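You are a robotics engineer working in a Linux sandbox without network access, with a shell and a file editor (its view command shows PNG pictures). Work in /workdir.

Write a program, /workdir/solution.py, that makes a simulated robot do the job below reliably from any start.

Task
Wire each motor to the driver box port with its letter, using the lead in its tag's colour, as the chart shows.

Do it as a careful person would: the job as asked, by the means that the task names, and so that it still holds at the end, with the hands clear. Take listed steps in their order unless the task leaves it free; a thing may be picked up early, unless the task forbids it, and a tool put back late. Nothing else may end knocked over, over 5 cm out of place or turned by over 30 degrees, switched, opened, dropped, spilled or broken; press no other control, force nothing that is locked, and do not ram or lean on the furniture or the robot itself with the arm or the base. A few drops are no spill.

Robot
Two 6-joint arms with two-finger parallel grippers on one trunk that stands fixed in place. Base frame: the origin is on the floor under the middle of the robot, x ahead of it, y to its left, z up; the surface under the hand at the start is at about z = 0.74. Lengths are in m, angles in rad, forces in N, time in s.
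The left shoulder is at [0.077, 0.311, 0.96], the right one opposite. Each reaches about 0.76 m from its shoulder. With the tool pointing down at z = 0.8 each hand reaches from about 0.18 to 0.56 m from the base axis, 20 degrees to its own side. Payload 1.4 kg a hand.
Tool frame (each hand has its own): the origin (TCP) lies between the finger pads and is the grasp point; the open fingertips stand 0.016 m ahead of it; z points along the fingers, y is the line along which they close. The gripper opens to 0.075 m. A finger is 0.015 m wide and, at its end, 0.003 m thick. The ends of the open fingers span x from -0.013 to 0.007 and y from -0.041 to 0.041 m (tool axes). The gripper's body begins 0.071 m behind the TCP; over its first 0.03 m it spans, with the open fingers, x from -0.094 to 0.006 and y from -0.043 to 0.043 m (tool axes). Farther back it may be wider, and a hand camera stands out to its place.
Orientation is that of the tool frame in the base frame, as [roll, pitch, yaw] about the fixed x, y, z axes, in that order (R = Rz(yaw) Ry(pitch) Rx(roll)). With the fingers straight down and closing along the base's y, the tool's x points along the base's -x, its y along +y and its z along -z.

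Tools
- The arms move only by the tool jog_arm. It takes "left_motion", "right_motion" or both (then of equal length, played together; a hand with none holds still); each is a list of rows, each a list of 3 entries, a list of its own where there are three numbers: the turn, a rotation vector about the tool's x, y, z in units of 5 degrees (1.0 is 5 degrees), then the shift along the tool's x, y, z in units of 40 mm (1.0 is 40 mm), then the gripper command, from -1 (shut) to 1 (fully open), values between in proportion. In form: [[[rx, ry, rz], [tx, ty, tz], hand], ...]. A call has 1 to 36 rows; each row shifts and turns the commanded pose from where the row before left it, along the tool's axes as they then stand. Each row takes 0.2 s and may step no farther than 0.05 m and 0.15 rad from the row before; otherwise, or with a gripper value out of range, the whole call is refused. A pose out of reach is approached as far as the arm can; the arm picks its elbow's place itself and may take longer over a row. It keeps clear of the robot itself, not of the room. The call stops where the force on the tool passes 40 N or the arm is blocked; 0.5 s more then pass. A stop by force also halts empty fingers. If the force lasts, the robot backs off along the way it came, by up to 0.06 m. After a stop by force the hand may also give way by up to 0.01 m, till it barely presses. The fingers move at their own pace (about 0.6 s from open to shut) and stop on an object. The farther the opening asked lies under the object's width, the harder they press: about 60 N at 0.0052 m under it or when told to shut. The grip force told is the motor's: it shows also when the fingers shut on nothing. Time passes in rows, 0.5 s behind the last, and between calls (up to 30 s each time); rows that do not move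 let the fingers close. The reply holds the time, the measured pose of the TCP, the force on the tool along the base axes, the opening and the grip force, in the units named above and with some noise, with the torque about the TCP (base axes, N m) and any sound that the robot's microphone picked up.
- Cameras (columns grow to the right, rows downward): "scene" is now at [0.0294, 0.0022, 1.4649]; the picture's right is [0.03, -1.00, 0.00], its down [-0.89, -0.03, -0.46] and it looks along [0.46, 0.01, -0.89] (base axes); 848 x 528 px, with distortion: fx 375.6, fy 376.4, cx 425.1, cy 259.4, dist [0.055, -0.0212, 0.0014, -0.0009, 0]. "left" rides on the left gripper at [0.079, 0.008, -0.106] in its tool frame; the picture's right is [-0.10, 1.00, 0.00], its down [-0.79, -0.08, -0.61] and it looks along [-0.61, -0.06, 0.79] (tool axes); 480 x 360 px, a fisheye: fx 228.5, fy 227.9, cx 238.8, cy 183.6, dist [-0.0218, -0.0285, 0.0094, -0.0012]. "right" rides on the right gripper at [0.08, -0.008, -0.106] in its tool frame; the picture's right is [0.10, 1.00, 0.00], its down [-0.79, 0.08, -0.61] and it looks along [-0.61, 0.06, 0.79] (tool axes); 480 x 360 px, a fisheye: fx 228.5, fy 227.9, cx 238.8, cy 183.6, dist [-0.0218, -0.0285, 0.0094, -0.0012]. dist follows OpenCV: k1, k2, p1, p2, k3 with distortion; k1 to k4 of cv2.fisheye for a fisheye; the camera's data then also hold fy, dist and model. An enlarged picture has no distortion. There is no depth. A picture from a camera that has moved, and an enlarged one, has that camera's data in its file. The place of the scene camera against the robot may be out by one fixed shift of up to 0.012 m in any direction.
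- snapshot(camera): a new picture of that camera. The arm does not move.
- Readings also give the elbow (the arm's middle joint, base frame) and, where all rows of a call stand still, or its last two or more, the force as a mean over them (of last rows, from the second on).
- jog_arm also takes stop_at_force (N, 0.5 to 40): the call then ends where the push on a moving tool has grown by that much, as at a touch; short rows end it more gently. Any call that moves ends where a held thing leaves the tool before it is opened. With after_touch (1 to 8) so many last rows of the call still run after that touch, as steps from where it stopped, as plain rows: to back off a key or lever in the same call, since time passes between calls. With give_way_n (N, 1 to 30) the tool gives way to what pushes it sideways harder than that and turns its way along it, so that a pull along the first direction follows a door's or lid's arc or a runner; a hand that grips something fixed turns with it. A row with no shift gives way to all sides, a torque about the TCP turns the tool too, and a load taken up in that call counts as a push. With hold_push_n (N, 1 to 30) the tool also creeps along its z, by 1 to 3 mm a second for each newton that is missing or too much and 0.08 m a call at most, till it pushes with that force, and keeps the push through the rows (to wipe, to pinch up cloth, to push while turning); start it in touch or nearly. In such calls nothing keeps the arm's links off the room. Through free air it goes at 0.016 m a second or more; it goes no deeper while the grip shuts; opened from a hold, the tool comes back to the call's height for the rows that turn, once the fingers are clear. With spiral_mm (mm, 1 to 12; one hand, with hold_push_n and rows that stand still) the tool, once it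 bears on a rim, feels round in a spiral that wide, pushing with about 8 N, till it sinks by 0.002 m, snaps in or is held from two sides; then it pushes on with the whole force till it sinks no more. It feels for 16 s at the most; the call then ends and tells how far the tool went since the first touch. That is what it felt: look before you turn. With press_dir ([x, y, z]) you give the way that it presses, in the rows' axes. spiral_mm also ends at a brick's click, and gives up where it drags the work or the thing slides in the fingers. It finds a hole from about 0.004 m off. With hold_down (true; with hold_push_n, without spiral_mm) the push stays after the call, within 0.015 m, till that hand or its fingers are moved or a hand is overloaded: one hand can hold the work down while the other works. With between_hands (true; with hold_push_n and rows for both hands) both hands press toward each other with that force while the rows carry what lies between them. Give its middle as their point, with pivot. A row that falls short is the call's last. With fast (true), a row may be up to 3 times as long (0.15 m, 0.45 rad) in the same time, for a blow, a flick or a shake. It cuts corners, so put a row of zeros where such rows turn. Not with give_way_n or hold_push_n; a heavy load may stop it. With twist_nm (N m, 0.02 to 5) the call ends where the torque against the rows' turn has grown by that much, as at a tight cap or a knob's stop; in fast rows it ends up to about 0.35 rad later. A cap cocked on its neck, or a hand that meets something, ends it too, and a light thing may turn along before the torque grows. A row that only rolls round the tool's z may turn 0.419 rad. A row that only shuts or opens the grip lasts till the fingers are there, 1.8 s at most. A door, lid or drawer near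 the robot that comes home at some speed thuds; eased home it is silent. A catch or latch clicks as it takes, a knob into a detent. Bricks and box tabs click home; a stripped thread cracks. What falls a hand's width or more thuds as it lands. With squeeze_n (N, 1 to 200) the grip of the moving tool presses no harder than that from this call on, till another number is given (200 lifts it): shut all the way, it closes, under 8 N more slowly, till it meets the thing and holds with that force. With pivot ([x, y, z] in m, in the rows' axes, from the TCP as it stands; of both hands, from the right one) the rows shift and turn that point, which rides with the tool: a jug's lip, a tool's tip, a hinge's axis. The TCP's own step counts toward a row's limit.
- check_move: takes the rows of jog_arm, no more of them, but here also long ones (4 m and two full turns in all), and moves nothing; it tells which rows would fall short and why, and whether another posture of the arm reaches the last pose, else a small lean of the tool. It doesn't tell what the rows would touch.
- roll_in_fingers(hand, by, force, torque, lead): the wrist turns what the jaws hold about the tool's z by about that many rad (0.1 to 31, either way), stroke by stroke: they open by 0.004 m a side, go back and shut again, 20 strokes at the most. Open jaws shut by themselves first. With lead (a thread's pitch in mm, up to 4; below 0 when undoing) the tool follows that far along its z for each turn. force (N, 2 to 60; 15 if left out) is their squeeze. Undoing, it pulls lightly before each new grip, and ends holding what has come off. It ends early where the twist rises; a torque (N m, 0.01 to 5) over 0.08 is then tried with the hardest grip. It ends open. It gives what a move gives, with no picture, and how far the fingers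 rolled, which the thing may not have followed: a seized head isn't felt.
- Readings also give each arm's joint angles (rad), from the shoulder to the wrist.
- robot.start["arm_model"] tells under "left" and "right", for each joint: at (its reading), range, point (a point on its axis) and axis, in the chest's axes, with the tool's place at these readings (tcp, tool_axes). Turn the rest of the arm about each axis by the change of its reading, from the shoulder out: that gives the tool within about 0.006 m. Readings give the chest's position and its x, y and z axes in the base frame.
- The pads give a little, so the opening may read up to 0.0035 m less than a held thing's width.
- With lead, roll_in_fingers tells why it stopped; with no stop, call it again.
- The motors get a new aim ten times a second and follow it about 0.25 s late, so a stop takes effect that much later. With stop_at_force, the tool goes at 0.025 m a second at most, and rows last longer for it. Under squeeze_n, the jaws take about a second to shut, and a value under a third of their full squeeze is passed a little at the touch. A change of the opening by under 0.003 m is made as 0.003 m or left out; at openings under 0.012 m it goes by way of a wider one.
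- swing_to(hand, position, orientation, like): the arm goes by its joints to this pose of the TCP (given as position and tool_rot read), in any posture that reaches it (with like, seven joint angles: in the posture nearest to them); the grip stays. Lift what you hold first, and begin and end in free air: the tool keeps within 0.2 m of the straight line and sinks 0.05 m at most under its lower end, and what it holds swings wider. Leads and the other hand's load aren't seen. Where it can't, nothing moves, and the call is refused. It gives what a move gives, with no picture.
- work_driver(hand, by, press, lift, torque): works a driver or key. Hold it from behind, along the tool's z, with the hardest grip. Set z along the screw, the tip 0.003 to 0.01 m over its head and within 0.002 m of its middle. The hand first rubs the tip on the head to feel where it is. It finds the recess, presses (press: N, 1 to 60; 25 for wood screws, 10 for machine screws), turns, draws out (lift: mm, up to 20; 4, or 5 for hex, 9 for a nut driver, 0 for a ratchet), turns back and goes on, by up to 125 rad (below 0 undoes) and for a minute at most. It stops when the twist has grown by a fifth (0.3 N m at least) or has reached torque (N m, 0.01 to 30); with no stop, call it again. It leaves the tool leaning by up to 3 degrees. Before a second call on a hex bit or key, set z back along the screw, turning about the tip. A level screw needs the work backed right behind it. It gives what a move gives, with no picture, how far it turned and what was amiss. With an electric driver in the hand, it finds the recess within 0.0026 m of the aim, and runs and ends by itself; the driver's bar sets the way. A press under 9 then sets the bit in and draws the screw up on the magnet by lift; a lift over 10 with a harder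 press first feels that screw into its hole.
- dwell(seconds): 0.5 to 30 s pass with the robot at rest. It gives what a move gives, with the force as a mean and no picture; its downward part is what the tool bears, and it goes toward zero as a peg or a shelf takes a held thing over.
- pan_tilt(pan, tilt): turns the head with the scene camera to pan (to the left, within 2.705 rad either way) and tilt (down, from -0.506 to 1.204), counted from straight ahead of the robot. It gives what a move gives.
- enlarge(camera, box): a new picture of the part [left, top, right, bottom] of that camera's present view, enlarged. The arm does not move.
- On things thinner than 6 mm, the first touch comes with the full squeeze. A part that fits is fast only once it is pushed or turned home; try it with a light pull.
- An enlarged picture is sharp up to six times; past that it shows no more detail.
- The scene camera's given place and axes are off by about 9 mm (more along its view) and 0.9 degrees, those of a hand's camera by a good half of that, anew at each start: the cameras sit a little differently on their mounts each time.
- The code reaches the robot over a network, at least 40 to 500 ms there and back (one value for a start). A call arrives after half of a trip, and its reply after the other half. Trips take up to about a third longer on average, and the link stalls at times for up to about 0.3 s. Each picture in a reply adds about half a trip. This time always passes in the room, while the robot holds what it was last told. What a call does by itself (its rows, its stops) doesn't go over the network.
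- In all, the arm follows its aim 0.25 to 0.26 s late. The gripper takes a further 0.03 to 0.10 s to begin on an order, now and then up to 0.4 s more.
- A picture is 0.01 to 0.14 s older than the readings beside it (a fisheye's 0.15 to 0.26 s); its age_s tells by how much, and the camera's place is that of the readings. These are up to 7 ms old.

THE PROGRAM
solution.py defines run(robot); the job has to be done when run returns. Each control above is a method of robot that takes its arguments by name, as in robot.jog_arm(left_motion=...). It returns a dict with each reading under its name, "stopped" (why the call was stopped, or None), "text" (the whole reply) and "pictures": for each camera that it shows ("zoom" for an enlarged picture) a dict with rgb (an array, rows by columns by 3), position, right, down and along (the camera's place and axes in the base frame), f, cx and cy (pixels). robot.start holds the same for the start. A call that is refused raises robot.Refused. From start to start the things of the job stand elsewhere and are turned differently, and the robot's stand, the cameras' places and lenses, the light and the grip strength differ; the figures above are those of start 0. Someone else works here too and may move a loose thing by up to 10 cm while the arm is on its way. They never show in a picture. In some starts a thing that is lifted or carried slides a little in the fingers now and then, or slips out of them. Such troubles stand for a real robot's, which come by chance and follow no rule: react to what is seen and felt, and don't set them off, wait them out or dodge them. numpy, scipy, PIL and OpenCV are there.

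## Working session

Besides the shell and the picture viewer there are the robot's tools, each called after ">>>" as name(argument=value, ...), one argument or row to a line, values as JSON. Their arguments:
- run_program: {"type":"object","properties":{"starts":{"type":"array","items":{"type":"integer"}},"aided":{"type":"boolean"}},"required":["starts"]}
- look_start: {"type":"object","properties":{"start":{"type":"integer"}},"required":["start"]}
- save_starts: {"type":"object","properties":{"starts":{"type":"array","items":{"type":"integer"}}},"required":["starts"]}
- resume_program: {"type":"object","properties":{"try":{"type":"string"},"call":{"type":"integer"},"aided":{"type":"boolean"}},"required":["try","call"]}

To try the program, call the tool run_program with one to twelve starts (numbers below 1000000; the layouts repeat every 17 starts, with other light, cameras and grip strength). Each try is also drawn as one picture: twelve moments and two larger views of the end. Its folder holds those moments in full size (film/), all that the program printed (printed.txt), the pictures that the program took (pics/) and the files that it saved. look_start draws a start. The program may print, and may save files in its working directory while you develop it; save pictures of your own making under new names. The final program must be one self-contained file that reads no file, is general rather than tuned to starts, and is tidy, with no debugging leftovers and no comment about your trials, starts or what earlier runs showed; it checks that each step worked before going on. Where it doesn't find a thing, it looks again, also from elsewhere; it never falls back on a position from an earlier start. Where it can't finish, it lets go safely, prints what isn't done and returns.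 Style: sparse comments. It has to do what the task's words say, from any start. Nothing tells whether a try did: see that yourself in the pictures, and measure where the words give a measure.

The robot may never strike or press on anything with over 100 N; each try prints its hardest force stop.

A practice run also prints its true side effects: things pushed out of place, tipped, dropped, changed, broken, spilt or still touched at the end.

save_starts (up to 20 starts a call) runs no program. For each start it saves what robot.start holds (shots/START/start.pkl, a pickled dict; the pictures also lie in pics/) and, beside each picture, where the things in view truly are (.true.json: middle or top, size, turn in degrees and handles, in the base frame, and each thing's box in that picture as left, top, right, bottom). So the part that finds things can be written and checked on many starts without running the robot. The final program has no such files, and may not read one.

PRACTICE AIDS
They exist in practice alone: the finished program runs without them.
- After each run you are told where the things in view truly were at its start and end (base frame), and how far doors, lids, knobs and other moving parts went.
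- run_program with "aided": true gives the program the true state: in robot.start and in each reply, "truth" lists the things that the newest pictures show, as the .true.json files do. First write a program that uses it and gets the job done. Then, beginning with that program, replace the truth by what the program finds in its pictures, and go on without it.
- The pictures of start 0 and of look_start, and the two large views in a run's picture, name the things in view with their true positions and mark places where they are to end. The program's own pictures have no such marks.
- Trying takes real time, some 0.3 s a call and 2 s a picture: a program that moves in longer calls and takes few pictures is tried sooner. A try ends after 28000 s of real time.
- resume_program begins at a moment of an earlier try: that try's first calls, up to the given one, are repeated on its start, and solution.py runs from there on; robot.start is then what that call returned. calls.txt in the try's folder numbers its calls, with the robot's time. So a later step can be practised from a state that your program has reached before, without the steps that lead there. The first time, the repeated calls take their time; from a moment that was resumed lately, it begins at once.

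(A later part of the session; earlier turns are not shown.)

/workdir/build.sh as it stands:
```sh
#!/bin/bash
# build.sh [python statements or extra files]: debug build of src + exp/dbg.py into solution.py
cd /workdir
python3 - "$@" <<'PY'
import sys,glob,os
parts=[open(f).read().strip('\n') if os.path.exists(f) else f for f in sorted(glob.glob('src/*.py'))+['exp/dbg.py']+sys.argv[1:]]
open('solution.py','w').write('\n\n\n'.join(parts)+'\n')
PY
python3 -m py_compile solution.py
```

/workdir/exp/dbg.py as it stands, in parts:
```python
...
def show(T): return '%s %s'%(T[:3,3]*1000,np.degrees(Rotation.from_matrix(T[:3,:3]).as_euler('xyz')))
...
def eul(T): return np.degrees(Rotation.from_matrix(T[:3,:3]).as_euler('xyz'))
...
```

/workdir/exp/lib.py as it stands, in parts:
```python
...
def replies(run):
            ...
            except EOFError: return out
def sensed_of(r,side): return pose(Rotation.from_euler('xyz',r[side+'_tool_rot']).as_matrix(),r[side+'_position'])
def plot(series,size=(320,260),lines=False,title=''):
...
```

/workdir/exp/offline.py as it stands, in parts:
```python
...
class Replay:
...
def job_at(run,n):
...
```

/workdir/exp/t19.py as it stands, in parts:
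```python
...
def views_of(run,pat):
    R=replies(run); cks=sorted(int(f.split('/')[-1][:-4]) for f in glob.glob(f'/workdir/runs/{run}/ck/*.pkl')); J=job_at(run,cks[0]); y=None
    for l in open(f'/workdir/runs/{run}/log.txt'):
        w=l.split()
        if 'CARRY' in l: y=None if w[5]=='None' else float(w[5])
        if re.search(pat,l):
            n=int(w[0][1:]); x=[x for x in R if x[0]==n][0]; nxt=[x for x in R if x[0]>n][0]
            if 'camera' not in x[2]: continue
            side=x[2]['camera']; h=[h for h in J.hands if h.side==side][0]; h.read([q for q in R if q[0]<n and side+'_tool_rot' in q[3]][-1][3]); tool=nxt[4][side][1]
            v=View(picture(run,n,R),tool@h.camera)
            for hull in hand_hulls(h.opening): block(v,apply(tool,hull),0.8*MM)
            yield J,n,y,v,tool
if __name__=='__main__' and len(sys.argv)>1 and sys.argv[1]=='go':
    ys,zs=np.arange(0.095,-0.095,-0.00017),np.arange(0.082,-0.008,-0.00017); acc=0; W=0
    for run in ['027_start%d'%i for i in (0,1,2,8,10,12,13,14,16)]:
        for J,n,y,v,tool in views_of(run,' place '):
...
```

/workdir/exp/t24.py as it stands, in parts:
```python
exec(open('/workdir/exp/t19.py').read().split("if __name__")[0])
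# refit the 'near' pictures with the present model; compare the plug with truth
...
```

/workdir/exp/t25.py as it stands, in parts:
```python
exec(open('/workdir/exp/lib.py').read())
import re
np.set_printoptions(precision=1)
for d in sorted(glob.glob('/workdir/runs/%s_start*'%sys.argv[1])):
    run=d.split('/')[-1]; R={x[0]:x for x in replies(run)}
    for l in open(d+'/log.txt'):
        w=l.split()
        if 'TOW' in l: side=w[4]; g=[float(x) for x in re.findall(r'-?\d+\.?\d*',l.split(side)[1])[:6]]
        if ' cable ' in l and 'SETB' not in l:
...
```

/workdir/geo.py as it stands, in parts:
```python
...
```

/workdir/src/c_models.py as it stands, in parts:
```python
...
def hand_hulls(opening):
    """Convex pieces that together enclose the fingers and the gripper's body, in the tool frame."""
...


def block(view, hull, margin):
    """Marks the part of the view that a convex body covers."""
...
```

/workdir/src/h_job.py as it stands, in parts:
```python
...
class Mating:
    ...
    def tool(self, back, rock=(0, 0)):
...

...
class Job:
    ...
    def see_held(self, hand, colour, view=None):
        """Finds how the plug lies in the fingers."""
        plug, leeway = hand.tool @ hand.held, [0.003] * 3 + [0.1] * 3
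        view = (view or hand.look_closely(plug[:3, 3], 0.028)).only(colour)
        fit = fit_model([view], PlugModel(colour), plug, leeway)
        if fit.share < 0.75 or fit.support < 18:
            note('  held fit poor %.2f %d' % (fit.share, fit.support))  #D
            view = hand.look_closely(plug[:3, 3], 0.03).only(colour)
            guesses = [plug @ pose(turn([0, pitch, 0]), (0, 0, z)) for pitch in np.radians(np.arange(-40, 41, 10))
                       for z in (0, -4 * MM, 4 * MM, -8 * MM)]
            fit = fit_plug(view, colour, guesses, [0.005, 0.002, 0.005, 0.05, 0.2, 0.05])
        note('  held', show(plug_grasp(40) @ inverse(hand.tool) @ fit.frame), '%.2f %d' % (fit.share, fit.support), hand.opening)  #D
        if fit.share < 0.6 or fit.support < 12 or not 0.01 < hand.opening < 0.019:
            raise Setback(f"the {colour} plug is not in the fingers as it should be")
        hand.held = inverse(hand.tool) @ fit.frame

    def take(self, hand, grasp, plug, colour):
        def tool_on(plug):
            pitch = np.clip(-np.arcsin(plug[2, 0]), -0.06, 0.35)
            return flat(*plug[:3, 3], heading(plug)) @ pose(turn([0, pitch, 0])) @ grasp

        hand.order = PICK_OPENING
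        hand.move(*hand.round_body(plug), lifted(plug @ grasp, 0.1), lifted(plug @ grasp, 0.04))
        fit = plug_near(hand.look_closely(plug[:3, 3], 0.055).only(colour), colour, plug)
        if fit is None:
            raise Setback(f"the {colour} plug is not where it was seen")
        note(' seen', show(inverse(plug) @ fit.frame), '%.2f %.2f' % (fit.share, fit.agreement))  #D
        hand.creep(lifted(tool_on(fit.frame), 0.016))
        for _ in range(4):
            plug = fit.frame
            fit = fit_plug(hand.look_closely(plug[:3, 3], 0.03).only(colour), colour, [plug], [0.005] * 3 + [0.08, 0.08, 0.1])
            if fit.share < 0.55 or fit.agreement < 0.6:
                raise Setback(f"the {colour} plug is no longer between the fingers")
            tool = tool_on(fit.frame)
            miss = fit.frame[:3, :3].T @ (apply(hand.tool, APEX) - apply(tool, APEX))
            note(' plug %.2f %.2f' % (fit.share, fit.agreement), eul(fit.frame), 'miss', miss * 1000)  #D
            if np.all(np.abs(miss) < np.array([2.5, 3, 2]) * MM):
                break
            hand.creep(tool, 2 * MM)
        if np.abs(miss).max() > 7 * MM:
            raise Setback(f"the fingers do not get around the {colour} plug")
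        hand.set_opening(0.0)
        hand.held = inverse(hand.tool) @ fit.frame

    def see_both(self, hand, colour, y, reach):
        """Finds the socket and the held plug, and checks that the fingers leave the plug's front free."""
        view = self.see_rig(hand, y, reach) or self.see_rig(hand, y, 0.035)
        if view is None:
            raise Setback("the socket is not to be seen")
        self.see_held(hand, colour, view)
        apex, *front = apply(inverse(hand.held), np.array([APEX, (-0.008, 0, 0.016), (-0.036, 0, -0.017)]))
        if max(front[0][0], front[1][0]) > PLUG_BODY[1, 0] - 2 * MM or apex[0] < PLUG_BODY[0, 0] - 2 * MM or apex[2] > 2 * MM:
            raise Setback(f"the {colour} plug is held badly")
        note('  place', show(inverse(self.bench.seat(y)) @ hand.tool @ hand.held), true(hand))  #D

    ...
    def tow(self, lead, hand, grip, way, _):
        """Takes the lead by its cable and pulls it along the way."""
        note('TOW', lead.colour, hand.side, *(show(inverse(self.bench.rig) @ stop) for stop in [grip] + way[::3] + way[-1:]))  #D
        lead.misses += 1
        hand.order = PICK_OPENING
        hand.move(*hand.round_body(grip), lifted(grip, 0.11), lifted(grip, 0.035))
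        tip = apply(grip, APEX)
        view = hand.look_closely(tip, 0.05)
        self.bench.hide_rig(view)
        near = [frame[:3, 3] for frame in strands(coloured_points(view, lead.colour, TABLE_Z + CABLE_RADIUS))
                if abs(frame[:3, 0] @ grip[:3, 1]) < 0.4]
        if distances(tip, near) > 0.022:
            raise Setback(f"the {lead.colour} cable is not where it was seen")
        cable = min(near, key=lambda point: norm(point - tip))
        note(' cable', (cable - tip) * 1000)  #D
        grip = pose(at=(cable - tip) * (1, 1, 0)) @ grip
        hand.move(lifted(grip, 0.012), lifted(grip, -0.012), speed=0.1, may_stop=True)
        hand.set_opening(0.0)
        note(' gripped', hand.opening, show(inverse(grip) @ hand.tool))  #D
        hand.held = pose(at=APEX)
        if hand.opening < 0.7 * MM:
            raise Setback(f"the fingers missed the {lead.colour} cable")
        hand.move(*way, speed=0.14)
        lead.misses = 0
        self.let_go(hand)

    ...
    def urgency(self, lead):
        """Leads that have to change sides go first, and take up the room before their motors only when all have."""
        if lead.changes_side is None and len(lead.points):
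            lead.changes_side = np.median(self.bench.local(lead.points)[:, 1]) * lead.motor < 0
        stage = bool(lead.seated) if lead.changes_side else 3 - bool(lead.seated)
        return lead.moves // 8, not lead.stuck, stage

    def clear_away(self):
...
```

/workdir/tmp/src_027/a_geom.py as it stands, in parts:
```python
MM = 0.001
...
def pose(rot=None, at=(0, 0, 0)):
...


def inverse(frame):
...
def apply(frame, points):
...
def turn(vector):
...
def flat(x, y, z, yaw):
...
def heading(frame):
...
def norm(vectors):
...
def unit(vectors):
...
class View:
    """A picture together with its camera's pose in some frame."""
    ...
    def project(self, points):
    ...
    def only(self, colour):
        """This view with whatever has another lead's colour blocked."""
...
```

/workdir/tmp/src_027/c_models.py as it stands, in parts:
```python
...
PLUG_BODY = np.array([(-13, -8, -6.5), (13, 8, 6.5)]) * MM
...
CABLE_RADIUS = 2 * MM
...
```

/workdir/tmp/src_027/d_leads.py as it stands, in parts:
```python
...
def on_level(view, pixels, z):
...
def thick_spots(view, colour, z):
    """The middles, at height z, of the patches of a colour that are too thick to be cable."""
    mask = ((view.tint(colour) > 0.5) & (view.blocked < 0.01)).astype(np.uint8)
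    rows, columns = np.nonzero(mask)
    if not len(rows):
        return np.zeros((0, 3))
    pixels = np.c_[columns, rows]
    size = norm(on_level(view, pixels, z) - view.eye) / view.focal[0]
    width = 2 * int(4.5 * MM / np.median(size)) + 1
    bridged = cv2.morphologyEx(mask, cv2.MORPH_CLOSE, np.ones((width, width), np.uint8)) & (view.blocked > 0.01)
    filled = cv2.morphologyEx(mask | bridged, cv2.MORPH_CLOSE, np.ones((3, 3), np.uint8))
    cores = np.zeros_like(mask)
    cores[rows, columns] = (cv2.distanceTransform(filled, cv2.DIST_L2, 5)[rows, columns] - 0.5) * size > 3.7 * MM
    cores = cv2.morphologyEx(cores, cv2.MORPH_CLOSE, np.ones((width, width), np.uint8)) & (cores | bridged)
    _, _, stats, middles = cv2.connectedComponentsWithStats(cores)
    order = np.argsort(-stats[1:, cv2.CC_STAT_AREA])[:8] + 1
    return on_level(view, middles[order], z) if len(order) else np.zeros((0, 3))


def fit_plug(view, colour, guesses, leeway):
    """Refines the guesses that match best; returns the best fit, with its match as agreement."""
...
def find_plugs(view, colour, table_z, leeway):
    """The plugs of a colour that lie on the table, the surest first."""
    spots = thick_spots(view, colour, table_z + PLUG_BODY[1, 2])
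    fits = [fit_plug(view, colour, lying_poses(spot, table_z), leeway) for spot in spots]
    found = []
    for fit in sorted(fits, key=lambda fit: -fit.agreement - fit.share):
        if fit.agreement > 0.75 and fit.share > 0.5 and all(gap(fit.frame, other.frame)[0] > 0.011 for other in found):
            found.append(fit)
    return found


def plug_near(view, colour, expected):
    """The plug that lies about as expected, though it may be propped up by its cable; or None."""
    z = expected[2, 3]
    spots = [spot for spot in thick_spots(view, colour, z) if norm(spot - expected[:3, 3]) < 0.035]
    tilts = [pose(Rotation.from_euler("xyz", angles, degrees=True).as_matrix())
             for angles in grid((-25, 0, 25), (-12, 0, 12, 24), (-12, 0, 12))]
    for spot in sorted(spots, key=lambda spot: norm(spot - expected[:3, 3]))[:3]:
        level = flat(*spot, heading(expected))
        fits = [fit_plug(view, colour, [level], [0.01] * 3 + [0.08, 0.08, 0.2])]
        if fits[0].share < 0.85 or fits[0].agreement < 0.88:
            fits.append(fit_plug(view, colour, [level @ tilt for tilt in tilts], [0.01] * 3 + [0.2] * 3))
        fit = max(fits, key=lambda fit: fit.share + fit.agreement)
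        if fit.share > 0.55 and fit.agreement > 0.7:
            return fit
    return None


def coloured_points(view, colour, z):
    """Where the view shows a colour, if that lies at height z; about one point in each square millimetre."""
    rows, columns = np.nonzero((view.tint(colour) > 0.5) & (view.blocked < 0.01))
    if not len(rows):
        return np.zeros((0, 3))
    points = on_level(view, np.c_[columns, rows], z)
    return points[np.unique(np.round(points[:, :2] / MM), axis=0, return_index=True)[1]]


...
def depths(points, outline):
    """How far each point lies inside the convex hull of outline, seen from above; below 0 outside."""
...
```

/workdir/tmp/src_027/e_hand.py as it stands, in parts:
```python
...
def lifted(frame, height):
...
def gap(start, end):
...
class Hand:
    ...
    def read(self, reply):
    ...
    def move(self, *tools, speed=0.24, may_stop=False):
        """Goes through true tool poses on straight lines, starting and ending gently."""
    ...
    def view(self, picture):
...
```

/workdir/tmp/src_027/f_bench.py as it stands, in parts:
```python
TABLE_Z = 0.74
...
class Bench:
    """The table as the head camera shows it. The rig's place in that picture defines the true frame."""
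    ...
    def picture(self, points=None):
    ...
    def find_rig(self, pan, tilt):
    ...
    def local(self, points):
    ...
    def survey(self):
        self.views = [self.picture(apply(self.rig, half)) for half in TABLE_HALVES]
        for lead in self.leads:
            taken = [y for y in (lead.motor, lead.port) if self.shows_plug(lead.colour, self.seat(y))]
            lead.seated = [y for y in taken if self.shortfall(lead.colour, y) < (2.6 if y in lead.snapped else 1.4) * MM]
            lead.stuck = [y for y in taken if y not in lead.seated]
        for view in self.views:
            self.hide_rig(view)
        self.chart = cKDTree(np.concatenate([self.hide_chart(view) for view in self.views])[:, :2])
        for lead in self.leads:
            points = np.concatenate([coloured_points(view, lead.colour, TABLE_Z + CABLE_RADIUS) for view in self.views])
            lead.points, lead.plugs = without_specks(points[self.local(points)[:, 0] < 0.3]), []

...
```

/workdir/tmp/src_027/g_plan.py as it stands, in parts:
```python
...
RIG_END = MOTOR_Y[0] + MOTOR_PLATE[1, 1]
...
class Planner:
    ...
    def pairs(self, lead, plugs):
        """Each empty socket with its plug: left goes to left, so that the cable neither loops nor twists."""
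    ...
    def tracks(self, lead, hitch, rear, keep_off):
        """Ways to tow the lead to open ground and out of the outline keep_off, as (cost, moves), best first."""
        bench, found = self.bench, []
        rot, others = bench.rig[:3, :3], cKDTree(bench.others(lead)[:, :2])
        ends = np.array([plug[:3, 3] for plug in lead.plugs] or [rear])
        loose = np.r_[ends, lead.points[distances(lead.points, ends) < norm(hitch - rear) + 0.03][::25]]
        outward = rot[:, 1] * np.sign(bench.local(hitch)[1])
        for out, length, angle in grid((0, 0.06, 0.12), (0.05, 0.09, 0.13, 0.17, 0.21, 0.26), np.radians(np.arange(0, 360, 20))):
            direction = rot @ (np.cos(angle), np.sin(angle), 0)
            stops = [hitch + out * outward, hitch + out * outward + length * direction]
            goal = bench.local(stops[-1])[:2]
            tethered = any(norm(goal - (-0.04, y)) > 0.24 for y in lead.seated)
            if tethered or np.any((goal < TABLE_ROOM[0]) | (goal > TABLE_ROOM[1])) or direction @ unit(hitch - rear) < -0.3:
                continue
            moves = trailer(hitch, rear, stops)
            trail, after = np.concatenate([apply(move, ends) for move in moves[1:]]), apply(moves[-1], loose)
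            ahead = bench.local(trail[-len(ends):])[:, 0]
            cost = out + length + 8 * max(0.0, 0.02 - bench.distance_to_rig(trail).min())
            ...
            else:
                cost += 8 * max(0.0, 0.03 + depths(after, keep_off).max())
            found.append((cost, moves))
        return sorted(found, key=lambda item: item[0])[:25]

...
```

```bash
cd /workdir && cat > exp/t26.py <<'EOF'
exec(open('/workdir/exp/lib.py').read())
import re
np.set_printoptions(precision=1)
E=[]
for d in sorted(glob.glob('/workdir/runs/%s_start*'%sys.argv[1])):
    run=d.split('/')[-1]; R={x[0]:x for x in replies(run)}; first={}
    for l in open(d+'/log.txt'):
        w=l.split(); n=int(w[0][1:]); v=[float(x) for x in re.findall(r'-?\d+\.?\d*',l.split(']',1)[1])]
        if ' offset ' in l and n<17: first[R[n][2]['camera']]=np.array(v[:3])
        if 'CARRY' in l: side=w[4]; g=v[-0+(0 if w[5]=='None' else 1):][:6]
        if w[2]=='seen':
            a=[R[k] for k in range(n-3,n) if k in R and side+'_position' in R[k][3]][-1]; off=(R[n][4][side][1][:3,3]-np.array(a[3][side+'_position']))*1000
            e=turn([0,0,np.radians(g[5])])@v[:3]; E.append((e,e-off+first[side],e-off,v[3:6]))
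E=np.array(E)
for i,k in enumerate(('last','prepare','zero','angles')): print(k,np.sqrt((E[:,i]**2).mean(0)),np.abs(E[:,i]).max(0),E[:,i].mean(0))
EOF
python3 exp/t26.py 027
```

```text
last [3.9 6.1 5.2] [11.7 23.4 12.4] [-0.7 -0.4 -3.4]
prepare [3.5 7.1 5.9] [12.7 27.3 12.4] [-0.3 -0.9 -4.6]
zero [12.5 12.   4.8] [28.8 27.1 13.8] [ 1.  -1.6  0.6]
angles [1.8 2.2 1.6] [8.2 6.3 4.4] [-0.2 -1.  -0. ]
```

```bash
cd /workdir && grep -h " held \[" runs/02[37]_*/log.txt | awk '{print $NF}' | sort -n | uniq -c | tr '\n' ';' | tr -s ' '; python3 - <<'EOF'
def edit(p,*pairs):
    s=open(p).read()
    for a,b in zip(pairs[::2],pairs[1::2]):
        assert s.count(a)==1,(p,a)
        s=s.replace(a,b)
    open(p,'w').write(s)
import inspect
open('exp/ed.py','w').write('''def edit(p,*pairs):
    p='/workdir/src/'+p; s=open(p).read()
    for a,b in zip(pairs[::2],pairs[1::2]):
        assert s.count(a)==1,(p,s.count(a),a)
        s=s.replace(a,b)
    open(p,'w').write(s)
''')
edit('src/h_job.py',
'''            pitch = np.clip(-np.arcsin(plug[2, 0]), -0.06, 0.35)
            return flat(*plug[:3, 3], heading(plug)) @ pose(turn([0, pitch, 0])) @ grasp
''','''            roll, pitch = np.clip(np.arcsin(plug[2, :2])[::-1] * (1, -1), (-0.12, -0.12), (0.12, 0.35))
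            return flat(*plug[:3, 3], heading(plug)) @ pose(turn([roll, pitch, 0])) @ grasp
''',
"np.array([2.5, 3, 2]) * MM","np.array([2.5, 4.5, 2]) * MM",
'''        hand.held = inverse(hand.tool) @ fit.frame

    def see_both''','''        (x, _, z), nose = (inverse(hand.tool) @ fit.frame)[:3, [3, 0]].T
        squared = np.cross(inverse(grasp)[:3, 0], unit(nose * (1, 0, 1)))  # the fingers centre and square the plug
        hand.held = pose(turn(squared) @ grasp[:3, :3].T, (x, 0, z))

    def see_both''',
"> PLUG_BODY[1, 0] - 2 * MM or","> PLUG_BODY[1, 0] - MM or",
"not 0.01 < hand.opening < 0.019","not 0.0132 < hand.opening < 0.019",
"        hand.move(lifted(grip, 0.012), lifted(grip, -0.012), speed=0.1, may_stop=True)\n",
"        hand.move(lifted(grip, 0.016), speed=0.1)\n        hand.move(lifted(grip, -0.011), speed=0.015, may_stop=True)\n",
'''        """Leads that have to change sides go first, and take up the room before their motors only when all have."""
        if lead.changes_side is None and len(lead.points):
            lead.changes_side = np.median(self.bench.local(lead.points)[:, 1]) * lead.motor < 0
        stage = bool(lead.seated) if lead.changes_side else 3 - bool(lead.seated)
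        return lead.moves // 8, not lead.stuck, stage
''','''        """Orders the leads so that no loose plug is covered by another's cable.

        Those that change sides go to their ports first, then to their motors. A lead that has got into the lane
        before the sockets is dealt with before others are drawn over it.
        """
        x, y, _ = self.bench.local(lead.points).T
        in_lane = np.sum((x < 0) & (np.abs(y) < RIG_END - 0.05)) > 0.3 * len(x)
        if lead.changes_side is None and len(y):
            lead.changes_side = np.median(y) * lead.motor < 0
        if lead.changes_side:
            stage = 4 if lead.seated else 1 if in_lane else 3
        else:
            stage = 0 if lead.seated else 2 if in_lane else 5
        return lead.moves // 8, not lead.stuck, stage
''')
edit('src/f_bench.py',
"np.concatenate([coloured_points(view, lead.colour, TABLE_Z + CABLE_RADIUS) for view in self.views])",
"np.concatenate([coloured_points(view.only(lead.colour), lead.colour, TABLE_Z + CABLE_RADIUS)\n                                     for view in self.views])")
edit('src/g_plan.py',
"                cost += 8 * max(0.0, 0.03 + depths(after, keep_off).max())\n",
"                cost += 8 * max(0.0, 0.03 + depths(after, keep_off).max())\n                cost += 4 * max(0.0, RIG_END + 0.05 - (bench.local(after)[:, 1] * np.sign(lead.motor)).min())\n")
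edit('src/d_leads.py',
'''    _, _, stats, middles = cv2.connectedComponentsWithStats(cores)
    order = np.argsort(-stats[1:, cv2.CC_STAT_AREA])[:8] + 1
    return on_level(view, middles[order], z) if len(order) else np.zeros((0, 3))
''','''    _, labels, stats, _ = cv2.connectedComponentsWithStats(cores)
    middles = []
    for label in np.argsort(-stats[1:, cv2.CC_STAT_AREA])[:8] + 1:
        core = np.argwhere(labels == label)[:, ::-1]
        middles.append(core.mean(0))
        along = (core - core.mean(0)) @ np.linalg.svd(core - core.mean(0), full_matrices=False)[2][0]
        if np.ptp(along) * np.median(size) > 0.03:  # two plugs that touch
            middles += [core[along > 0].mean(0), core[along < 0].mean(0)]
    return on_level(view, np.array(middles), z) if middles else np.zeros((0, 3))
''')
EOF
./build.sh; cat > exp/t27.py <<'EOF'
exec(open('/workdir/exp/t19.py').read().split("if __name__")[0])
# head fit with the new model, and plug_near on two touching plugs
for s in (0,1,2,6,8,10,11,12,13,14,15,16):
    run='027_start%d'%s; b=Bench(Replay(run,3)); b.robot.pan_tilt=lambda **k:None; b.find_rig(0,1)
run='027_start15'; J=job_at(run,265); R=replies(run); x=[x for x in R if x[0]==268][0]; h=J.hands[0]
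v=View(picture(run,268,R),x[4]['left'][1]@h.camera); f=plug_near(v.only('yellow'),'yellow',J.bench.rig@flat(-.1235,.3892,.0065,np.radians(-45.4)))
print(f and (show(inverse(J.bench.rig)@f.frame),f.share,f.agreement))
EOF
python3 exp/t27.py; python3 exp/t7.py 027_start6:29 027_start6:122 027_start15:17 027_start13:174 027_start0:141 027_start16:17
```

```text
 16 0.0146; 229 0.0147; 174 0.0148; 133 0.0149; 65 0.015; 35 0.0151; 3 0.0152; 1 0.0153; 2 0.0154; 1 0.0155; 1 0.0158; 1 0.016; 2 0.0178;rig [462.   5. 735.] [ 1. -0.  0.] 0.82 964 ('Y', 'X', 'E', 'Z') ('X', 'Y', 'Z', 'E') ('red', 'yellow', 'green', 'blue')
rig [463. -32. 745.] [ 0. -0.  0.] 0.84 990 ('Y', 'X', 'E', 'Z') ('X', 'Y', 'Z', 'E') ('red', 'yellow', 'green', 'blue')
rig [474. -56. 745.] [ 0. -1. -0.] 0.86 1009 ('Y', 'X', 'E', 'Z') ('X', 'Y', 'Z', 'E') ('red', 'yellow', 'green', 'blue')
rig [494.  -3. 749.] [-0. -0.  0.] 0.83 967 ('Y', 'X', 'E', 'Z') ('X', 'Y', 'Z', 'E') ('red', 'yellow', 'green', 'blue')
rig [463. 122. 735.] [ 1. -0.  1.] 0.87 1025 ('Y', 'X', 'E', 'Z') ('X', 'Y', 'Z', 'E') ('red', 'yellow', 'green', 'blue')
rig [466. -93. 753.] [ 0. -0.  1.] 0.85 995 ('Y', 'X', 'E', 'Z') ('X', 'Y', 'Z', 'E') ('red', 'yellow', 'green', 'blue')
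rig [466. -13. 745.] [-0. -1. -1.] 0.84 985 ('Y', 'X', 'E', 'Z') ('X', 'Y', 'Z', 'E') ('red', 'yellow', 'green', 'blue')
rig [465.  -5. 722.] [-1. -0.  0.] 0.87 1016 ('Y', 'X', 'E', 'Z') ('X', 'Y', 'Z', 'E') ('red', 'yellow', 'green', 'blue')
rig [457.  -5. 729.] [-0.  1.  1.] 0.87 1019 ('Y', 'X', 'E', 'Z') ('X', 'Y', 'Z', 'E') ('red', 'yellow', 'green', 'blue')
rig [479.  10. 744.] [1. 0. 0.] 0.86 1007 ('Y', 'X', 'E', 'Z') ('X', 'Y', 'Z', 'E') ('red', 'yellow', 'green', 'blue')
rig [487.  -3. 757.] [-0.  1.  0.] 0.85 1001 ('Y', 'X', 'E', 'Z') ('X', 'Y', 'Z', 'E') ('red', 'yellow', 'green', 'blue')
rig [453. -46. 749.] [ 1.  0. -0.] 0.85 992 ('Y', 'X', 'E', 'Z') ('X', 'Y', 'Z', 'E') ('red', 'yellow', 'green', 'blue')
('[-95. 367.   2.] [  1.   2. -78.]', 0.8085106382978723, 0.9261363636363636)
start6:29 red 2 TOW green right (-142,-409,154)>(-180,-500,177) 2.7s
start6:122 green 2 CARRY green right lean 40 -0.057 (-75,-136,-66)>(-57,-57,0) 0.4s
start15:17 red 2 TOW green right (-77,-387,149)>(-146,-564,178) 3.0s
start13:174 yellow 2 CARRY yellow left lean 40 0.057 (-83,130,-66)>(-57,56,0) 1.4s
start0:141 red 1 CARRY red left lean 40 0.22 (-56,89,21)>(-57,220,0) 0.3s
start16:17 red 2 TOW green right (-36,-346,114)>(-120,-552,170) 3.6s
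```

```bash
cd /workdir && python3 - <<'EOF'
exec(open('exp/ed.py').read())
s=open('src/d_leads.py').read()
old=s[s.index("    for spot in sorted(spots, key=lambda spot: norm(spot - expected"):s.index("def coloured_points")]
edit('d_leads.py',old,'''    found = []
    for spot in sorted(spots, key=lambda spot: norm(spot - expected[:3, 3]))[:3]:
        level = flat(*spot, heading(expected))
        found.append(fit_plug(view, colour, [level], [0.01] * 3 + [0.08, 0.08, 0.2]))
        if found[-1].share < 0.85 or found[-1].agreement < 0.88:
            found.append(fit_plug(view, colour, [level @ tilt for tilt in tilts], [0.01] * 3 + [0.2] * 3))
    return max((fit for fit in found if fit.share > 0.55 and fit.agreement > 0.7), default=None,
               key=lambda fit: fit.share + fit.agreement - np.dot(gap(fit.frame, expected), (5, 0.2)))


''')
EOF
sed -i 's/^for s in (0,1,2,6.*/for s in ():/' exp/t27.py; python3 exp/t27.py; cat > exp/t28.py <<'EOF'
exec(open('/workdir/exp/t19.py').read().split("if __name__")[0])
note=lambda *a:None
# rerun plug_near on all first looks of a run
def job(run):
    out=[]; R=replies(run); J=None
    for l in open(f'/workdir/runs/{run}/log.txt'):
        w=l.split(); n=int(w[0][1:]); v=[float(x) for x in re.findall(r'-?\d+\.?\d*',l.split(']',1)[1])]
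        if 'CHECKP' in l and J is None: J=job_at(run,n)
        if 'CARRY' in l: col,side=w[3:5]; g=v[(0 if w[5]=='None' else 1):][:6]
        if w[2]=='seen' or 'plug is not where' in l:
            x=[x for x in R if x[0]==n][0]; h=[h for h in J.hands if h.side==side][0]; tool=x[4][side][1]; u=View(picture(run,n,R),tool@h.camera)
            for hull in hand_hulls(0.032): block(u,apply(tool,hull),0.8*MM)
            e=J.bench.rig@flat(*np.array(g[:3])*MM,np.radians(g[5])); t=time.time(); f=plug_near(u.only(col),col,e); t=time.time()-t
            d=f and np.r_[(inverse(e)@f.frame)[:3,3]*1000,eul(inverse(e)@f.frame)]
            if f is None or w[2]!='seen' or np.abs(d-v[:6]).max()>3: out.append((run[9:],n,v[:8],f and (d.round(),round(f.share,2),round(f.agreement,2)),round(t,1)))
    return out
from multiprocessing import Pool
with Pool(2) as pool:
    for r in sum(pool.map(job,[d.split('/')[-1] for d in glob.glob('/workdir/runs/%s_start*'%sys.argv[1])]),[]): print(*r)
EOF
time OMP_NUM_THREADS=1 python3 exp/t28.py 027
```

```text
('[-95. 367.   2.] [  1.   2. -78.]', 0.8085106382978723, 0.9261363636363636)
10 351 [-3.9, 19.5, -1.1, 5.9, -2.8, 0.3, 1.0, 0.96] (array([-4., 19., -1.,  3., -3., -1.]), 0.96, 0.96) 0.1
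15 268 [] (array([ 36.,   5.,  -5.,   1.,   2., -33.]), 0.81, 0.93) 0.3
15 274 [] None 0.2
real	0m7.937s
user	0m14.809s
sys	0m0.320s
```

```bash
cd /workdir && cat >> exp/t27.py <<'EOF'
e=J.bench.rig@flat(-.1235,.3892,.0065,np.radians(-45.4)); u=v.only('yellow'); sp=thick_spots(u,'yellow',e[2,3]); print(J.bench.local(sp)*1000, u.project(sp), u.project(e[:3,3]))
for s in sp:
    f=fit_plug(u,'yellow',[flat(*s,heading(e))],[0.01] * 3 + [0.08, 0.08, 0.2]); print(show(inverse(J.bench.rig)@f.frame),f.share,f.agreement)
EOF
python3 exp/t27.py
```

```text
('[-95. 367.   2.] [  1.   2. -78.]', 0.8085106382978723, 0.9261363636363636)
[[-112.9517  387.6298    6.5   ]
 [ -92.7782  377.2249    6.5   ]] [[273.1699 300.0067]
 [298.     331.    ]] [248.6483 286.7947]
[-115.  393.   10.] [ -2. -10. -46.] 0.31 0.7866666666666666
[-95. 367.   2.] [  1.   2. -78.] 0.8085106382978723 0.9261363636363636
```

```bash
cd /workdir && python3 - <<'EOF'
exec(open('exp/ed.py').read())
edit('d_leads.py',"if np.ptp(along) * np.median(size) > 0.03:","if np.ptp(along) * norm(on_level(view, core[:1], z) - view.eye) > 0.025 * view.focal[0]:")
EOF
python3 exp/t27.py; OMP_NUM_THREADS=1 python3 exp/t28.py 027; ./build.sh "LIMIT=900"
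```

```text
('[-121.  399.    2.] [  3.   1. -44.]', 0.9680851063829787, 0.9766666666666667)
[[-112.9517  387.6298    6.5   ]
 [-102.2764  371.9553    6.5   ]
 [-120.4631  398.6586    6.5   ]
 [ -92.7782  377.2249    6.5   ]] [[273.1699 300.0067]
 [265.8348 329.989 ]
 [279.3944 274.5639]
 [298.     331.    ]] [248.6483 286.7947]
[-115.  393.   10.] [ -2. -10. -46.] 0.31 0.7866666666666666
[-101.  369.    2.] [ 12.  -6. -52.] 0.3548387096774194 0.755700325732899
[-121.  399.    2.] [  3.   1. -44.] 0.9680851063829787 0.9766666666666667
[-95. 367.   2.] [  1.   2. -78.] 0.8085106382978723 0.9261363636363636
10 351 [-3.9, 19.5, -1.1, 5.9, -2.8, 0.3, 1.0, 0.96] (array([-4., 19., -1.,  3., -3., -1.]), 0.96, 0.96) 0.1
15 268 [] (array([-5.,  9., -4.,  3.,  1.,  1.]), 0.97, 0.98) 0.4
15 274 [] (array([-4.,  8., -4.,  3.,  0.,  1.]), 0.98, 0.98) 0.4
```

>>> run_program(
  starts=[23,40,30,32,28,20,21,22,24,26,27,33],
  aided=true,
)

```text
start 23: the program ran to its end; ended at 906 s after 791 calls; force stops 0; side effects: none; picture: runs/028_start23/film.png
truly, at the start (base frame, m): red lead middle [0.512, -0.297, 0.744]; red plug middle [0.609, -0.266, 0.746], turned -89.0 degrees; red plug middle [0.613, -0.318, 0.746], turned -85.0 degrees; yellow lead middle [0.446, 0.399, 0.743]; yellow plug middle [0.526, 0.465, 0.746], turned -68.0 degrees; yellow plug middle [0.549, 0.409, 0.746], turned -68.0 degrees; green lead middle [0.484, -0.358, 0.744]; green plug middle [0.556, -0.432, 0.746], turned -119.0 degrees; green plug middle [0.586, -0.379, 0.747], turned -118.0 degrees; blue lead middle [0.558, 0.284, 0.743]; blue plug middle [0.664, 0.265, 0.746], turned -75.0 degrees; blue plug middle [0.649, 0.322, 0.746], turned -75.0 degrees
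truly, at the end (base frame, m): red lead middle [0.392, 0.002, 0.77]; red plug middle [0.345, 0.075, 0.752], turned -29.0 degrees; red plug middle [0.496, 0.018, 0.776], turned -87.0 degrees; yellow lead middle [0.446, 0.399, 0.743]; yellow plug middle [0.526, 0.465, 0.746], turned -68.0 degrees; yellow plug middle [0.549, 0.409, 0.746], turned -68.0 degrees; green lead middle [0.418, -0.064, 0.759]; green plug middle [0.496, -0.141, 0.776], turned -94.0 degrees; green plug middle [0.496, -0.058, 0.776], turned -88.0 degrees; blue lead middle [0.376, 0.014, 0.752]; blue plug middle [0.367, -0.088, 0.746], turned -147.0 degrees; blue plug middle [0.497, -0.019, 0.776], turned -90.0 degrees
Trying again: the fingers missed the blue cable
Trying again: the red plug is not in the fingers as it should be
Trying again: the red plug is not in the fingers as it should be
Trying again: the fingers missed the red cable
Trying again: the red plug is not in the fingers as it should be
Trying again: the red plug is not in the fingers as it should be
Not done: motor X is not wired to port X with the red lead.
Not done: motor Y is not wired to port Y with the yellow lead.
Not done: motor E is not wired to port E with the blue lead.

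start 40: the program ran to its end; ended at 936 s after 906 calls; force stops 0; side effects: rig green lead is still touched; picture: runs/028_start40/film.png
truly, at the start (base frame, m): red lead middle [0.512, -0.297, 0.744]; red plug middle [0.609, -0.266, 0.746], turned -89.0 degrees; red plug middle [0.613, -0.318, 0.746], turned -85.0 degrees; yellow lead middle [0.446, 0.399, 0.743]; yellow plug middle [0.526, 0.465, 0.746], turned -68.0 degrees; yellow plug middle [0.549, 0.409, 0.746], turned -68.0 degrees; green lead middle [0.484, -0.358, 0.744]; green plug middle [0.556, -0.432, 0.746], turned -119.0 degrees; green plug middle [0.586, -0.379, 0.747], turned -118.0 degrees; blue lead middle [0.558, 0.284, 0.743]; blue plug middle [0.664, 0.265, 0.746], turned -75.0 degrees; blue plug middle [0.649, 0.322, 0.746], turned -75.0 degrees
truly, at the end (base frame, m): red lead middle [0.439, 0.08, 0.77]; red plug middle [0.497, 0.22, 0.776], turned -89.0 degrees; red plug middle [0.496, 0.017, 0.776], turned -82.0 degrees; yellow lead middle [0.37, 0.105, 0.752]; yellow plug middle [0.38, 0.244, 0.746], turned -20.0 degrees; yellow plug middle [0.497, 0.057, 0.776], turned -90.0 degrees; green lead middle [0.203, -0.516, 0.943]; green plug middle [0.212, -0.504, 0.956], turned -116.0 degrees; green plug middle [0.175, -0.531, 0.817], turned 169.0 degrees; blue lead middle [0.441, -0.083, 0.77]; blue plug middle [0.497, -0.22, 0.776], turned -91.0 degrees; blue plug middle [0.496, -0.018, 0.776], turned -93.0 degrees
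Trying again: the fingers do not get around the blue plug
Trying again: the fingers do not get around the blue plug
Trying again: the blue plug did not go into its socket
Trying again: the green plug is not in the fingers as it should be
Trying again: the green plug is not in the fingers as it should be
Trying again: the red plug is held badly
Trying again: the blue plug is not in the fingers as it should be
Not done: motor Y is not wired to port Y with the yellow lead.
Not done: motor Z is not wired to port Z with the green lead.

start 30: the program ran to its end; ended at 459 s after 396 calls; force stops 0; side effects: none; picture: runs/028_start30/film.png
truly, at the start (base frame, m): red lead middle [0.447, -0.259, 0.744]; red plug middle [0.554, -0.269, 0.746], turned -120.0 degrees; red plug middle [0.523, -0.321, 0.746], turned -120.0 degrees; yellow lead middle [0.373, 0.372, 0.743]; yellow plug middle [0.476, 0.377, 0.746], turned -104.0 degrees; yellow plug middle [0.461, 0.319, 0.746], turned -104.0 degrees; green lead middle [0.425, -0.487, 0.743]; green plug middle [0.526, -0.465, 0.746], turned -61.0 degrees; green plug middle [0.497, -0.413, 0.746], turned -61.0 degrees; blue lead middle [0.591, 0.332, 0.743]
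truly, at the end (base frame, m): red lead middle [0.362, 0.112, 0.763]; red plug middle [0.447, 0.219, 0.776], turned -89.0 degrees; red plug middle [0.447, 0.019, 0.776], turned -91.0 degrees; yellow lead middle [0.35, 0.102, 0.759]; yellow plug middle [0.447, 0.142, 0.776], turned -92.0 degrees; yellow plug middle [0.447, 0.057, 0.776], turned -91.0 degrees; green lead middle [0.35, -0.1, 0.759]; green plug middle [0.447, -0.142, 0.776], turned -90.0 degrees; green plug middle [0.447, -0.057, 0.776], turned -90.0 degrees; blue lead middle [0.363, -0.117, 0.758]; blue plug middle [0.447, -0.22, 0.776], turned -90.0 degrees; blue plug middle [0.447, -0.019, 0.776], turned -90.0 degrees

start 32: the program ran to its end; ended at 558 s after 430 calls; force stops 0; side effects: none; picture: runs/028_start32/film.png
truly, at the start (base frame, m): red lead middle [0.537, -0.317, 0.744]; red plug middle [0.613, -0.248, 0.746], turned -64.0 degrees; red plug middle [0.639, -0.302, 0.746], turned -64.0 degrees; yellow lead middle [0.436, 0.363, 0.743]; yellow plug middle [0.54, 0.366, 0.746], turned -105.0 degrees; yellow plug middle [0.524, 0.308, 0.746], turned -105.0 degrees; green lead middle [0.485, -0.355, 0.743]; green plug middle [0.586, -0.373, 0.746], turned -83.0 degrees; green plug middle [0.579, -0.313, 0.746], turned -83.0 degrees; blue lead middle [0.566, 0.351, 0.745]; blue plug middle [0.667, 0.321, 0.746], turned -84.0 degrees; blue plug middle [0.66, 0.381, 0.746], turned -84.0 degrees
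truly, at the end (base frame, m): red lead middle [0.412, 0.119, 0.759]; red plug middle [0.497, 0.22, 0.776], turned -89.0 degrees; red plug middle [0.497, 0.019, 0.776], turned -92.0 degrees; yellow lead middle [0.4, 0.096, 0.759]; yellow plug middle [0.497, 0.142, 0.776], turned -89.0 degrees; yellow plug middle [0.497, 0.056, 0.776], turned -89.0 degrees; green lead middle [0.4, -0.102, 0.758]; green plug middle [0.497, -0.142, 0.776], turned -89.0 degrees; green plug middle [0.497, -0.057, 0.776], turned -90.0 degrees; blue lead middle [0.411, -0.116, 0.763]; blue plug middle [0.497, -0.22, 0.776], turned -90.0 degrees; blue plug middle [0.497, -0.019, 0.776], turned -89.0 degrees

start 28: the program ran to its end; ended at 384 s after 401 calls; force stops 0; side effects: none; picture: runs/028_start28/film.png
truly, at the start (base frame, m): red lead middle [0.496, -0.357, 0.743]; red plug middle [0.578, -0.304, 0.746], turned -64.0 degrees; red plug middle [0.604, -0.358, 0.746], turned -64.0 degrees; yellow lead middle [0.351, 0.483, 0.743]; yellow plug middle [0.455, 0.479, 0.746], turned -109.0 degrees; yellow plug middle [0.436, 0.423, 0.746], turned -109.0 degrees; green lead middle [0.349, -0.415, 0.743]; green plug middle [0.444, -0.456, 0.746], turned -96.0 degrees; green plug middle [0.45, -0.396, 0.746], turned -96.0 degrees; blue lead middle [0.421, 0.322, 0.743]; blue plug middle [0.525, 0.316, 0.746], turned -76.0 degrees; blue plug middle [0.511, 0.375, 0.746], turned -76.0 degrees
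truly, at the end (base frame, m): red lead middle [0.363, 0.124, 0.758]; red plug middle [0.447, 0.22, 0.776], turned -89.0 degrees; red plug middle [0.447, 0.019, 0.776], turned -92.0 degrees; yellow lead middle [0.35, 0.098, 0.759]; yellow plug middle [0.447, 0.142, 0.776], turned -89.0 degrees; yellow plug middle [0.447, 0.057, 0.776], turned -89.0 degrees; green lead middle [0.35, -0.099, 0.759]; green plug middle [0.447, -0.142, 0.776], turned -91.0 degrees; green plug middle [0.447, -0.057, 0.776], turned -90.0 degrees; blue lead middle [0.361, -0.121, 0.759]; blue plug middle [0.447, -0.22, 0.776], turned -90.0 degrees; blue plug middle [0.447, -0.02, 0.776], turned -88.0 degrees

start 20: the program ran to its end; ended at 448 s after 381 calls; force stops 0; side effects: none; picture: runs/028_start20/film.png
truly, at the start (base frame, m): red lead middle [0.491, -0.382, 0.743]; red plug middle [0.597, -0.38, 0.746], turned -109.0 degrees; red plug middle [0.577, -0.437, 0.746], turned -109.0 degrees; yellow lead middle [0.421, 0.331, 0.743]; yellow plug middle [0.517, 0.37, 0.746], turned -85.0 degrees; yellow plug middle [0.522, 0.31, 0.746], turned -85.0 degrees; green lead middle [0.406, -0.524, 0.743]; green plug middle [0.508, -0.537, 0.746], turned -81.0 degrees; green plug middle [0.498, -0.478, 0.746], turned -81.0 degrees; blue lead middle [0.562, 0.197, 0.743]; blue plug middle [0.623, 0.11, 0.746], turned -120.0 degrees; blue plug middle [0.654, 0.161, 0.746], turned -120.0 degrees
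truly, at the end (base frame, m): red lead middle [0.412, 0.017, 0.759]; red plug middle [0.497, 0.119, 0.776], turned -90.0 degrees; red plug middle [0.497, -0.081, 0.776], turned -92.0 degrees; yellow lead middle [0.4, -0.002, 0.759]; yellow plug middle [0.497, 0.041, 0.776], turned -89.0 degrees; yellow plug middle [0.497, -0.043, 0.776], turned -90.0 degrees; green lead middle [0.4, -0.199, 0.759]; green plug middle [0.497, -0.242, 0.776], turned -90.0 degrees; green plug middle [0.497, -0.157, 0.776], turned -90.0 degrees; blue lead middle [0.412, -0.215, 0.759]; blue plug middle [0.497, -0.32, 0.776], turned -91.0 degrees; blue plug middle [0.497, -0.12, 0.776], turned -88.0 degrees

start 21: the program ran to its end; ended at 487 s after 449 calls; force stops 0; side effects: none; picture: runs/028_start21/film.png
truly, at the start (base frame, m): red lead middle [0.578, -0.357, 0.743]; red plug middle [0.673, -0.317, 0.746], turned -84.0 degrees; red plug middle [0.68, -0.377, 0.746], turned -84.0 degrees; yellow lead middle [0.272, 0.385, 0.743]; yellow plug middle [0.372, 0.414, 0.746], turned -91.0 degrees; yellow plug middle [0.371, 0.354, 0.746], turned -91.0 degrees; green lead middle [0.404, -0.54, 0.743]; green plug middle [0.507, -0.535, 0.746], turned -70.0 degrees; green plug middle [0.487, -0.478, 0.746], turned -70.0 degrees; blue lead middle [0.43, 0.307, 0.743]; blue plug middle [0.512, 0.249, 0.746], turned -114.0 degrees; blue plug middle [0.536, 0.304, 0.746], turned -114.0 degrees
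truly, at the end (base frame, m): red lead middle [0.362, 0.069, 0.758]; red plug middle [0.447, 0.17, 0.776], turned -90.0 degrees; red plug middle [0.447, -0.031, 0.776], turned -90.0 degrees; yellow lead middle [0.35, 0.048, 0.758]; yellow plug middle [0.447, 0.092, 0.776], turned -90.0 degrees; yellow plug middle [0.447, 0.007, 0.776], turned -90.0 degrees; green lead middle [0.35, -0.15, 0.759]; green plug middle [0.447, -0.193, 0.776], turned -88.0 degrees; green plug middle [0.447, -0.107, 0.776], turned -90.0 degrees; blue lead middle [0.362, -0.173, 0.759]; blue plug middle [0.447, -0.27, 0.776], turned -90.0 degrees; blue plug middle [0.447, -0.07, 0.776], turned -89.0 degrees

start 22: the program ran to its end; ended at 476 s after 346 calls; force stops 0; side effects: none; picture: runs/028_start22/film.png
truly, at the start (base frame, m): red lead middle [0.615, -0.292, 0.743]; red plug middle [0.705, -0.337, 0.746], turned -104.0 degrees; yellow lead middle [0.446, 0.443, 0.743]; yellow plug middle [0.537, 0.492, 0.746], turned -79.0 degrees; yellow plug middle [0.549, 0.433, 0.746], turned -79.0 degrees; green lead middle [0.342, -0.455, 0.743]; green plug middle [0.443, -0.43, 0.746], turned -59.0 degrees; green plug middle [0.412, -0.379, 0.746], turned -59.0 degrees; blue lead middle [0.61, 0.38, 0.743]; blue plug middle [0.681, 0.306, 0.746], turned -121.0 degrees; blue plug middle [0.712, 0.358, 0.746], turned -121.0 degrees
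truly, at the end (base frame, m): red lead middle [0.412, 0.116, 0.758]; red plug middle [0.497, 0.219, 0.776], turned -89.0 degrees; red plug middle [0.496, 0.02, 0.776], turned -95.0 degrees; yellow lead middle [0.4, 0.099, 0.759]; yellow plug middle [0.497, 0.142, 0.776], turned -90.0 degrees; yellow plug middle [0.497, 0.057, 0.776], turned -90.0 degrees; green lead middle [0.4, -0.1, 0.759]; green plug middle [0.497, -0.142, 0.776], turned -90.0 degrees; green plug middle [0.497, -0.057, 0.776], turned -90.0 degrees; blue lead middle [0.412, -0.121, 0.759]; blue plug middle [0.497, -0.22, 0.776], turned -90.0 degrees; blue plug middle [0.497, -0.02, 0.776], turned -89.0 degrees

start 24: the program ran to its end; ended at 401 s after 373 calls; force stops 0; side effects: none; picture: runs/028_start24/film.png
truly, at the start (base frame, m): red lead middle [0.573, -0.321, 0.743]; red plug middle [0.676, -0.314, 0.746], turned -103.0 degrees; red plug middle [0.663, -0.373, 0.746], turned -103.0 degrees; yellow lead middle [0.412, 0.503, 0.743]; yellow plug middle [0.512, 0.474, 0.746], turned -123.0 degrees; yellow plug middle [0.479, 0.424, 0.746], turned -123.0 degrees; green lead middle [0.424, -0.5, 0.743]; green plug middle [0.524, -0.474, 0.746], turned -59.0 degrees; green plug middle [0.493, -0.423, 0.746], turned -59.0 degrees; blue lead middle [0.58, 0.343, 0.743]; blue plug middle [0.677, 0.308, 0.746], turned -93.0 degrees; blue plug middle [0.681, 0.368, 0.746], turned -93.0 degrees
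truly, at the end (base frame, m): red lead middle [0.412, 0.119, 0.759]; red plug middle [0.497, 0.22, 0.776], turned -90.0 degrees; red plug middle [0.497, 0.019, 0.776], turned -90.0 degrees; yellow lead middle [0.4, 0.099, 0.759]; yellow plug middle [0.497, 0.142, 0.776], turned -90.0 degrees; yellow plug middle [0.497, 0.057, 0.776], turned -90.0 degrees; green lead middle [0.4, -0.1, 0.759]; green plug middle [0.497, -0.142, 0.776], turned -90.0 degrees; green plug middle [0.497, -0.057, 0.776], turned -90.0 degrees; blue lead middle [0.412, -0.12, 0.759]; blue plug middle [0.497, -0.22, 0.776], turned -91.0 degrees; blue plug middle [0.497, -0.019, 0.776], turned -90.0 degrees

start 26: the program ran to its end; ended at 364 s after 350 calls; force stops 0; side effects: none; picture: runs/028_start26/film.png
truly, at the start (base frame, m): red lead middle [0.594, -0.164, 0.743]; red plug middle [0.686, -0.107, 0.746], turned -100.0 degrees; red plug middle [0.676, -0.166, 0.746], turned -100.0 degrees; yellow lead middle [0.316, 0.509, 0.742]; yellow plug middle [0.419, 0.515, 0.746], turned -104.0 degrees; yellow plug middle [0.405, 0.457, 0.746], turned -104.0 degrees; green lead middle [0.397, -0.348, 0.743]; green plug middle [0.5, -0.341, 0.746], turned -70.0 degrees; green plug middle [0.479, -0.285, 0.746], turned -70.0 degrees; blue lead middle [0.41, 0.404, 0.743]; blue plug middle [0.514, 0.404, 0.746], turned -74.0 degrees; blue plug middle [0.497, 0.461, 0.746], turned -74.0 degrees
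truly, at the end (base frame, m): red lead middle [0.416, 0.208, 0.759]; red plug middle [0.497, 0.32, 0.776], turned -90.0 degrees; red plug middle [0.497, 0.119, 0.776], turned -91.0 degrees; yellow lead middle [0.4, 0.198, 0.759]; yellow plug middle [0.497, 0.242, 0.776], turned -89.0 degrees; yellow plug middle [0.497, 0.157, 0.776], turned -88.0 degrees; green lead middle [0.4, 0.002, 0.759]; green plug middle [0.497, -0.042, 0.776], turned -90.0 degrees; green plug middle [0.497, 0.043, 0.776], turned -91.0 degrees; blue lead middle [0.412, -0.02, 0.759]; blue plug middle [0.497, -0.12, 0.776], turned -91.0 degrees; blue plug middle [0.497, 0.081, 0.776], turned -89.0 degrees

start 27: the program ran to its end; ended at 736 s after 518 calls; force stops 0; side effects: none; picture: runs/028_start27/film.png
truly, at the start (base frame, m): red lead middle [0.567, -0.348, 0.743]; red plug middle [0.663, -0.306, 0.746], turned -119.0 degrees; red plug middle [0.633, -0.358, 0.746], turned -119.0 degrees; yellow lead middle [0.41, 0.277, 0.743]; yellow plug middle [0.493, 0.341, 0.746], turned -70.0 degrees; yellow plug middle [0.514, 0.284, 0.746], turned -70.0 degrees; green lead middle [0.464, -0.456, 0.743]; green plug middle [0.522, -0.541, 0.746], turned -129.0 degrees; green plug middle [0.56, -0.494, 0.746], turned -129.0 degrees; blue lead middle [0.511, 0.161, 0.744]; blue plug middle [0.563, 0.072, 0.746], turned -88.0 degrees; blue plug middle [0.561, 0.132, 0.746], turned -88.0 degrees
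truly, at the end (base frame, m): red lead middle [0.367, 0.005, 0.759]; red plug middle [0.446, 0.12, 0.776], turned -90.0 degrees; red plug middle [0.447, -0.081, 0.776], turned -92.0 degrees; yellow lead middle [0.35, 0.002, 0.759]; yellow plug middle [0.447, 0.042, 0.776], turned -90.0 degrees; yellow plug middle [0.447, -0.043, 0.776], turned -92.0 degrees; green lead middle [0.35, -0.201, 0.759]; green plug middle [0.447, -0.242, 0.776], turned -90.0 degrees; green plug middle [0.446, -0.157, 0.776], turned -90.0 degrees; blue lead middle [0.376, -0.199, 0.76]; blue plug middle [0.447, -0.32, 0.776], turned -90.0 degrees; blue plug middle [0.447, -0.12, 0.776], turned -89.0 degrees

start 33: the program ran to its end; ended at 447 s after 366 calls; force stops 0; side effects: none; picture: runs/028_start33/film.png
truly, at the start (base frame, m): red lead middle [0.499, -0.329, 0.744]; red plug middle [0.607, -0.307, 0.746], turned -116.0 degrees; red plug middle [0.58, -0.361, 0.746], turned -116.0 degrees; yellow lead middle [0.362, 0.322, 0.744]; yellow plug middle [0.464, 0.32, 0.746], turned -108.0 degrees; yellow plug middle [0.448, 0.263, 0.747], turned -110.0 degrees; green lead middle [0.485, -0.4, 0.743]; green plug middle [0.559, -0.472, 0.746], turned -118.0 degrees; green plug middle [0.586, -0.419, 0.746], turned -118.0 degrees; blue lead middle [0.431, 0.287, 0.743]; blue plug middle [0.516, 0.229, 0.746], turned -107.0 degrees; blue plug middle [0.535, 0.286, 0.746], turned -108.0 degrees
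truly, at the end (base frame, m): red lead middle [0.365, 0.059, 0.759]; red plug middle [0.447, 0.17, 0.776], turned -89.0 degrees; red plug middle [0.447, -0.031, 0.776], turned -92.0 degrees; yellow lead middle [0.35, 0.047, 0.759]; yellow plug middle [0.447, 0.091, 0.776], turned -89.0 degrees; yellow plug middle [0.447, 0.007, 0.776], turned -90.0 degrees; green lead middle [0.35, -0.148, 0.758]; green plug middle [0.447, -0.192, 0.776], turned -90.0 degrees; green plug middle [0.447, -0.107, 0.776], turned -90.0 degrees; blue lead middle [0.361, -0.17, 0.759]; blue plug middle [0.447, -0.27, 0.776], turned -91.0 degrees; blue plug middle [0.447, -0.07, 0.776], turned -88.0 degrees
```

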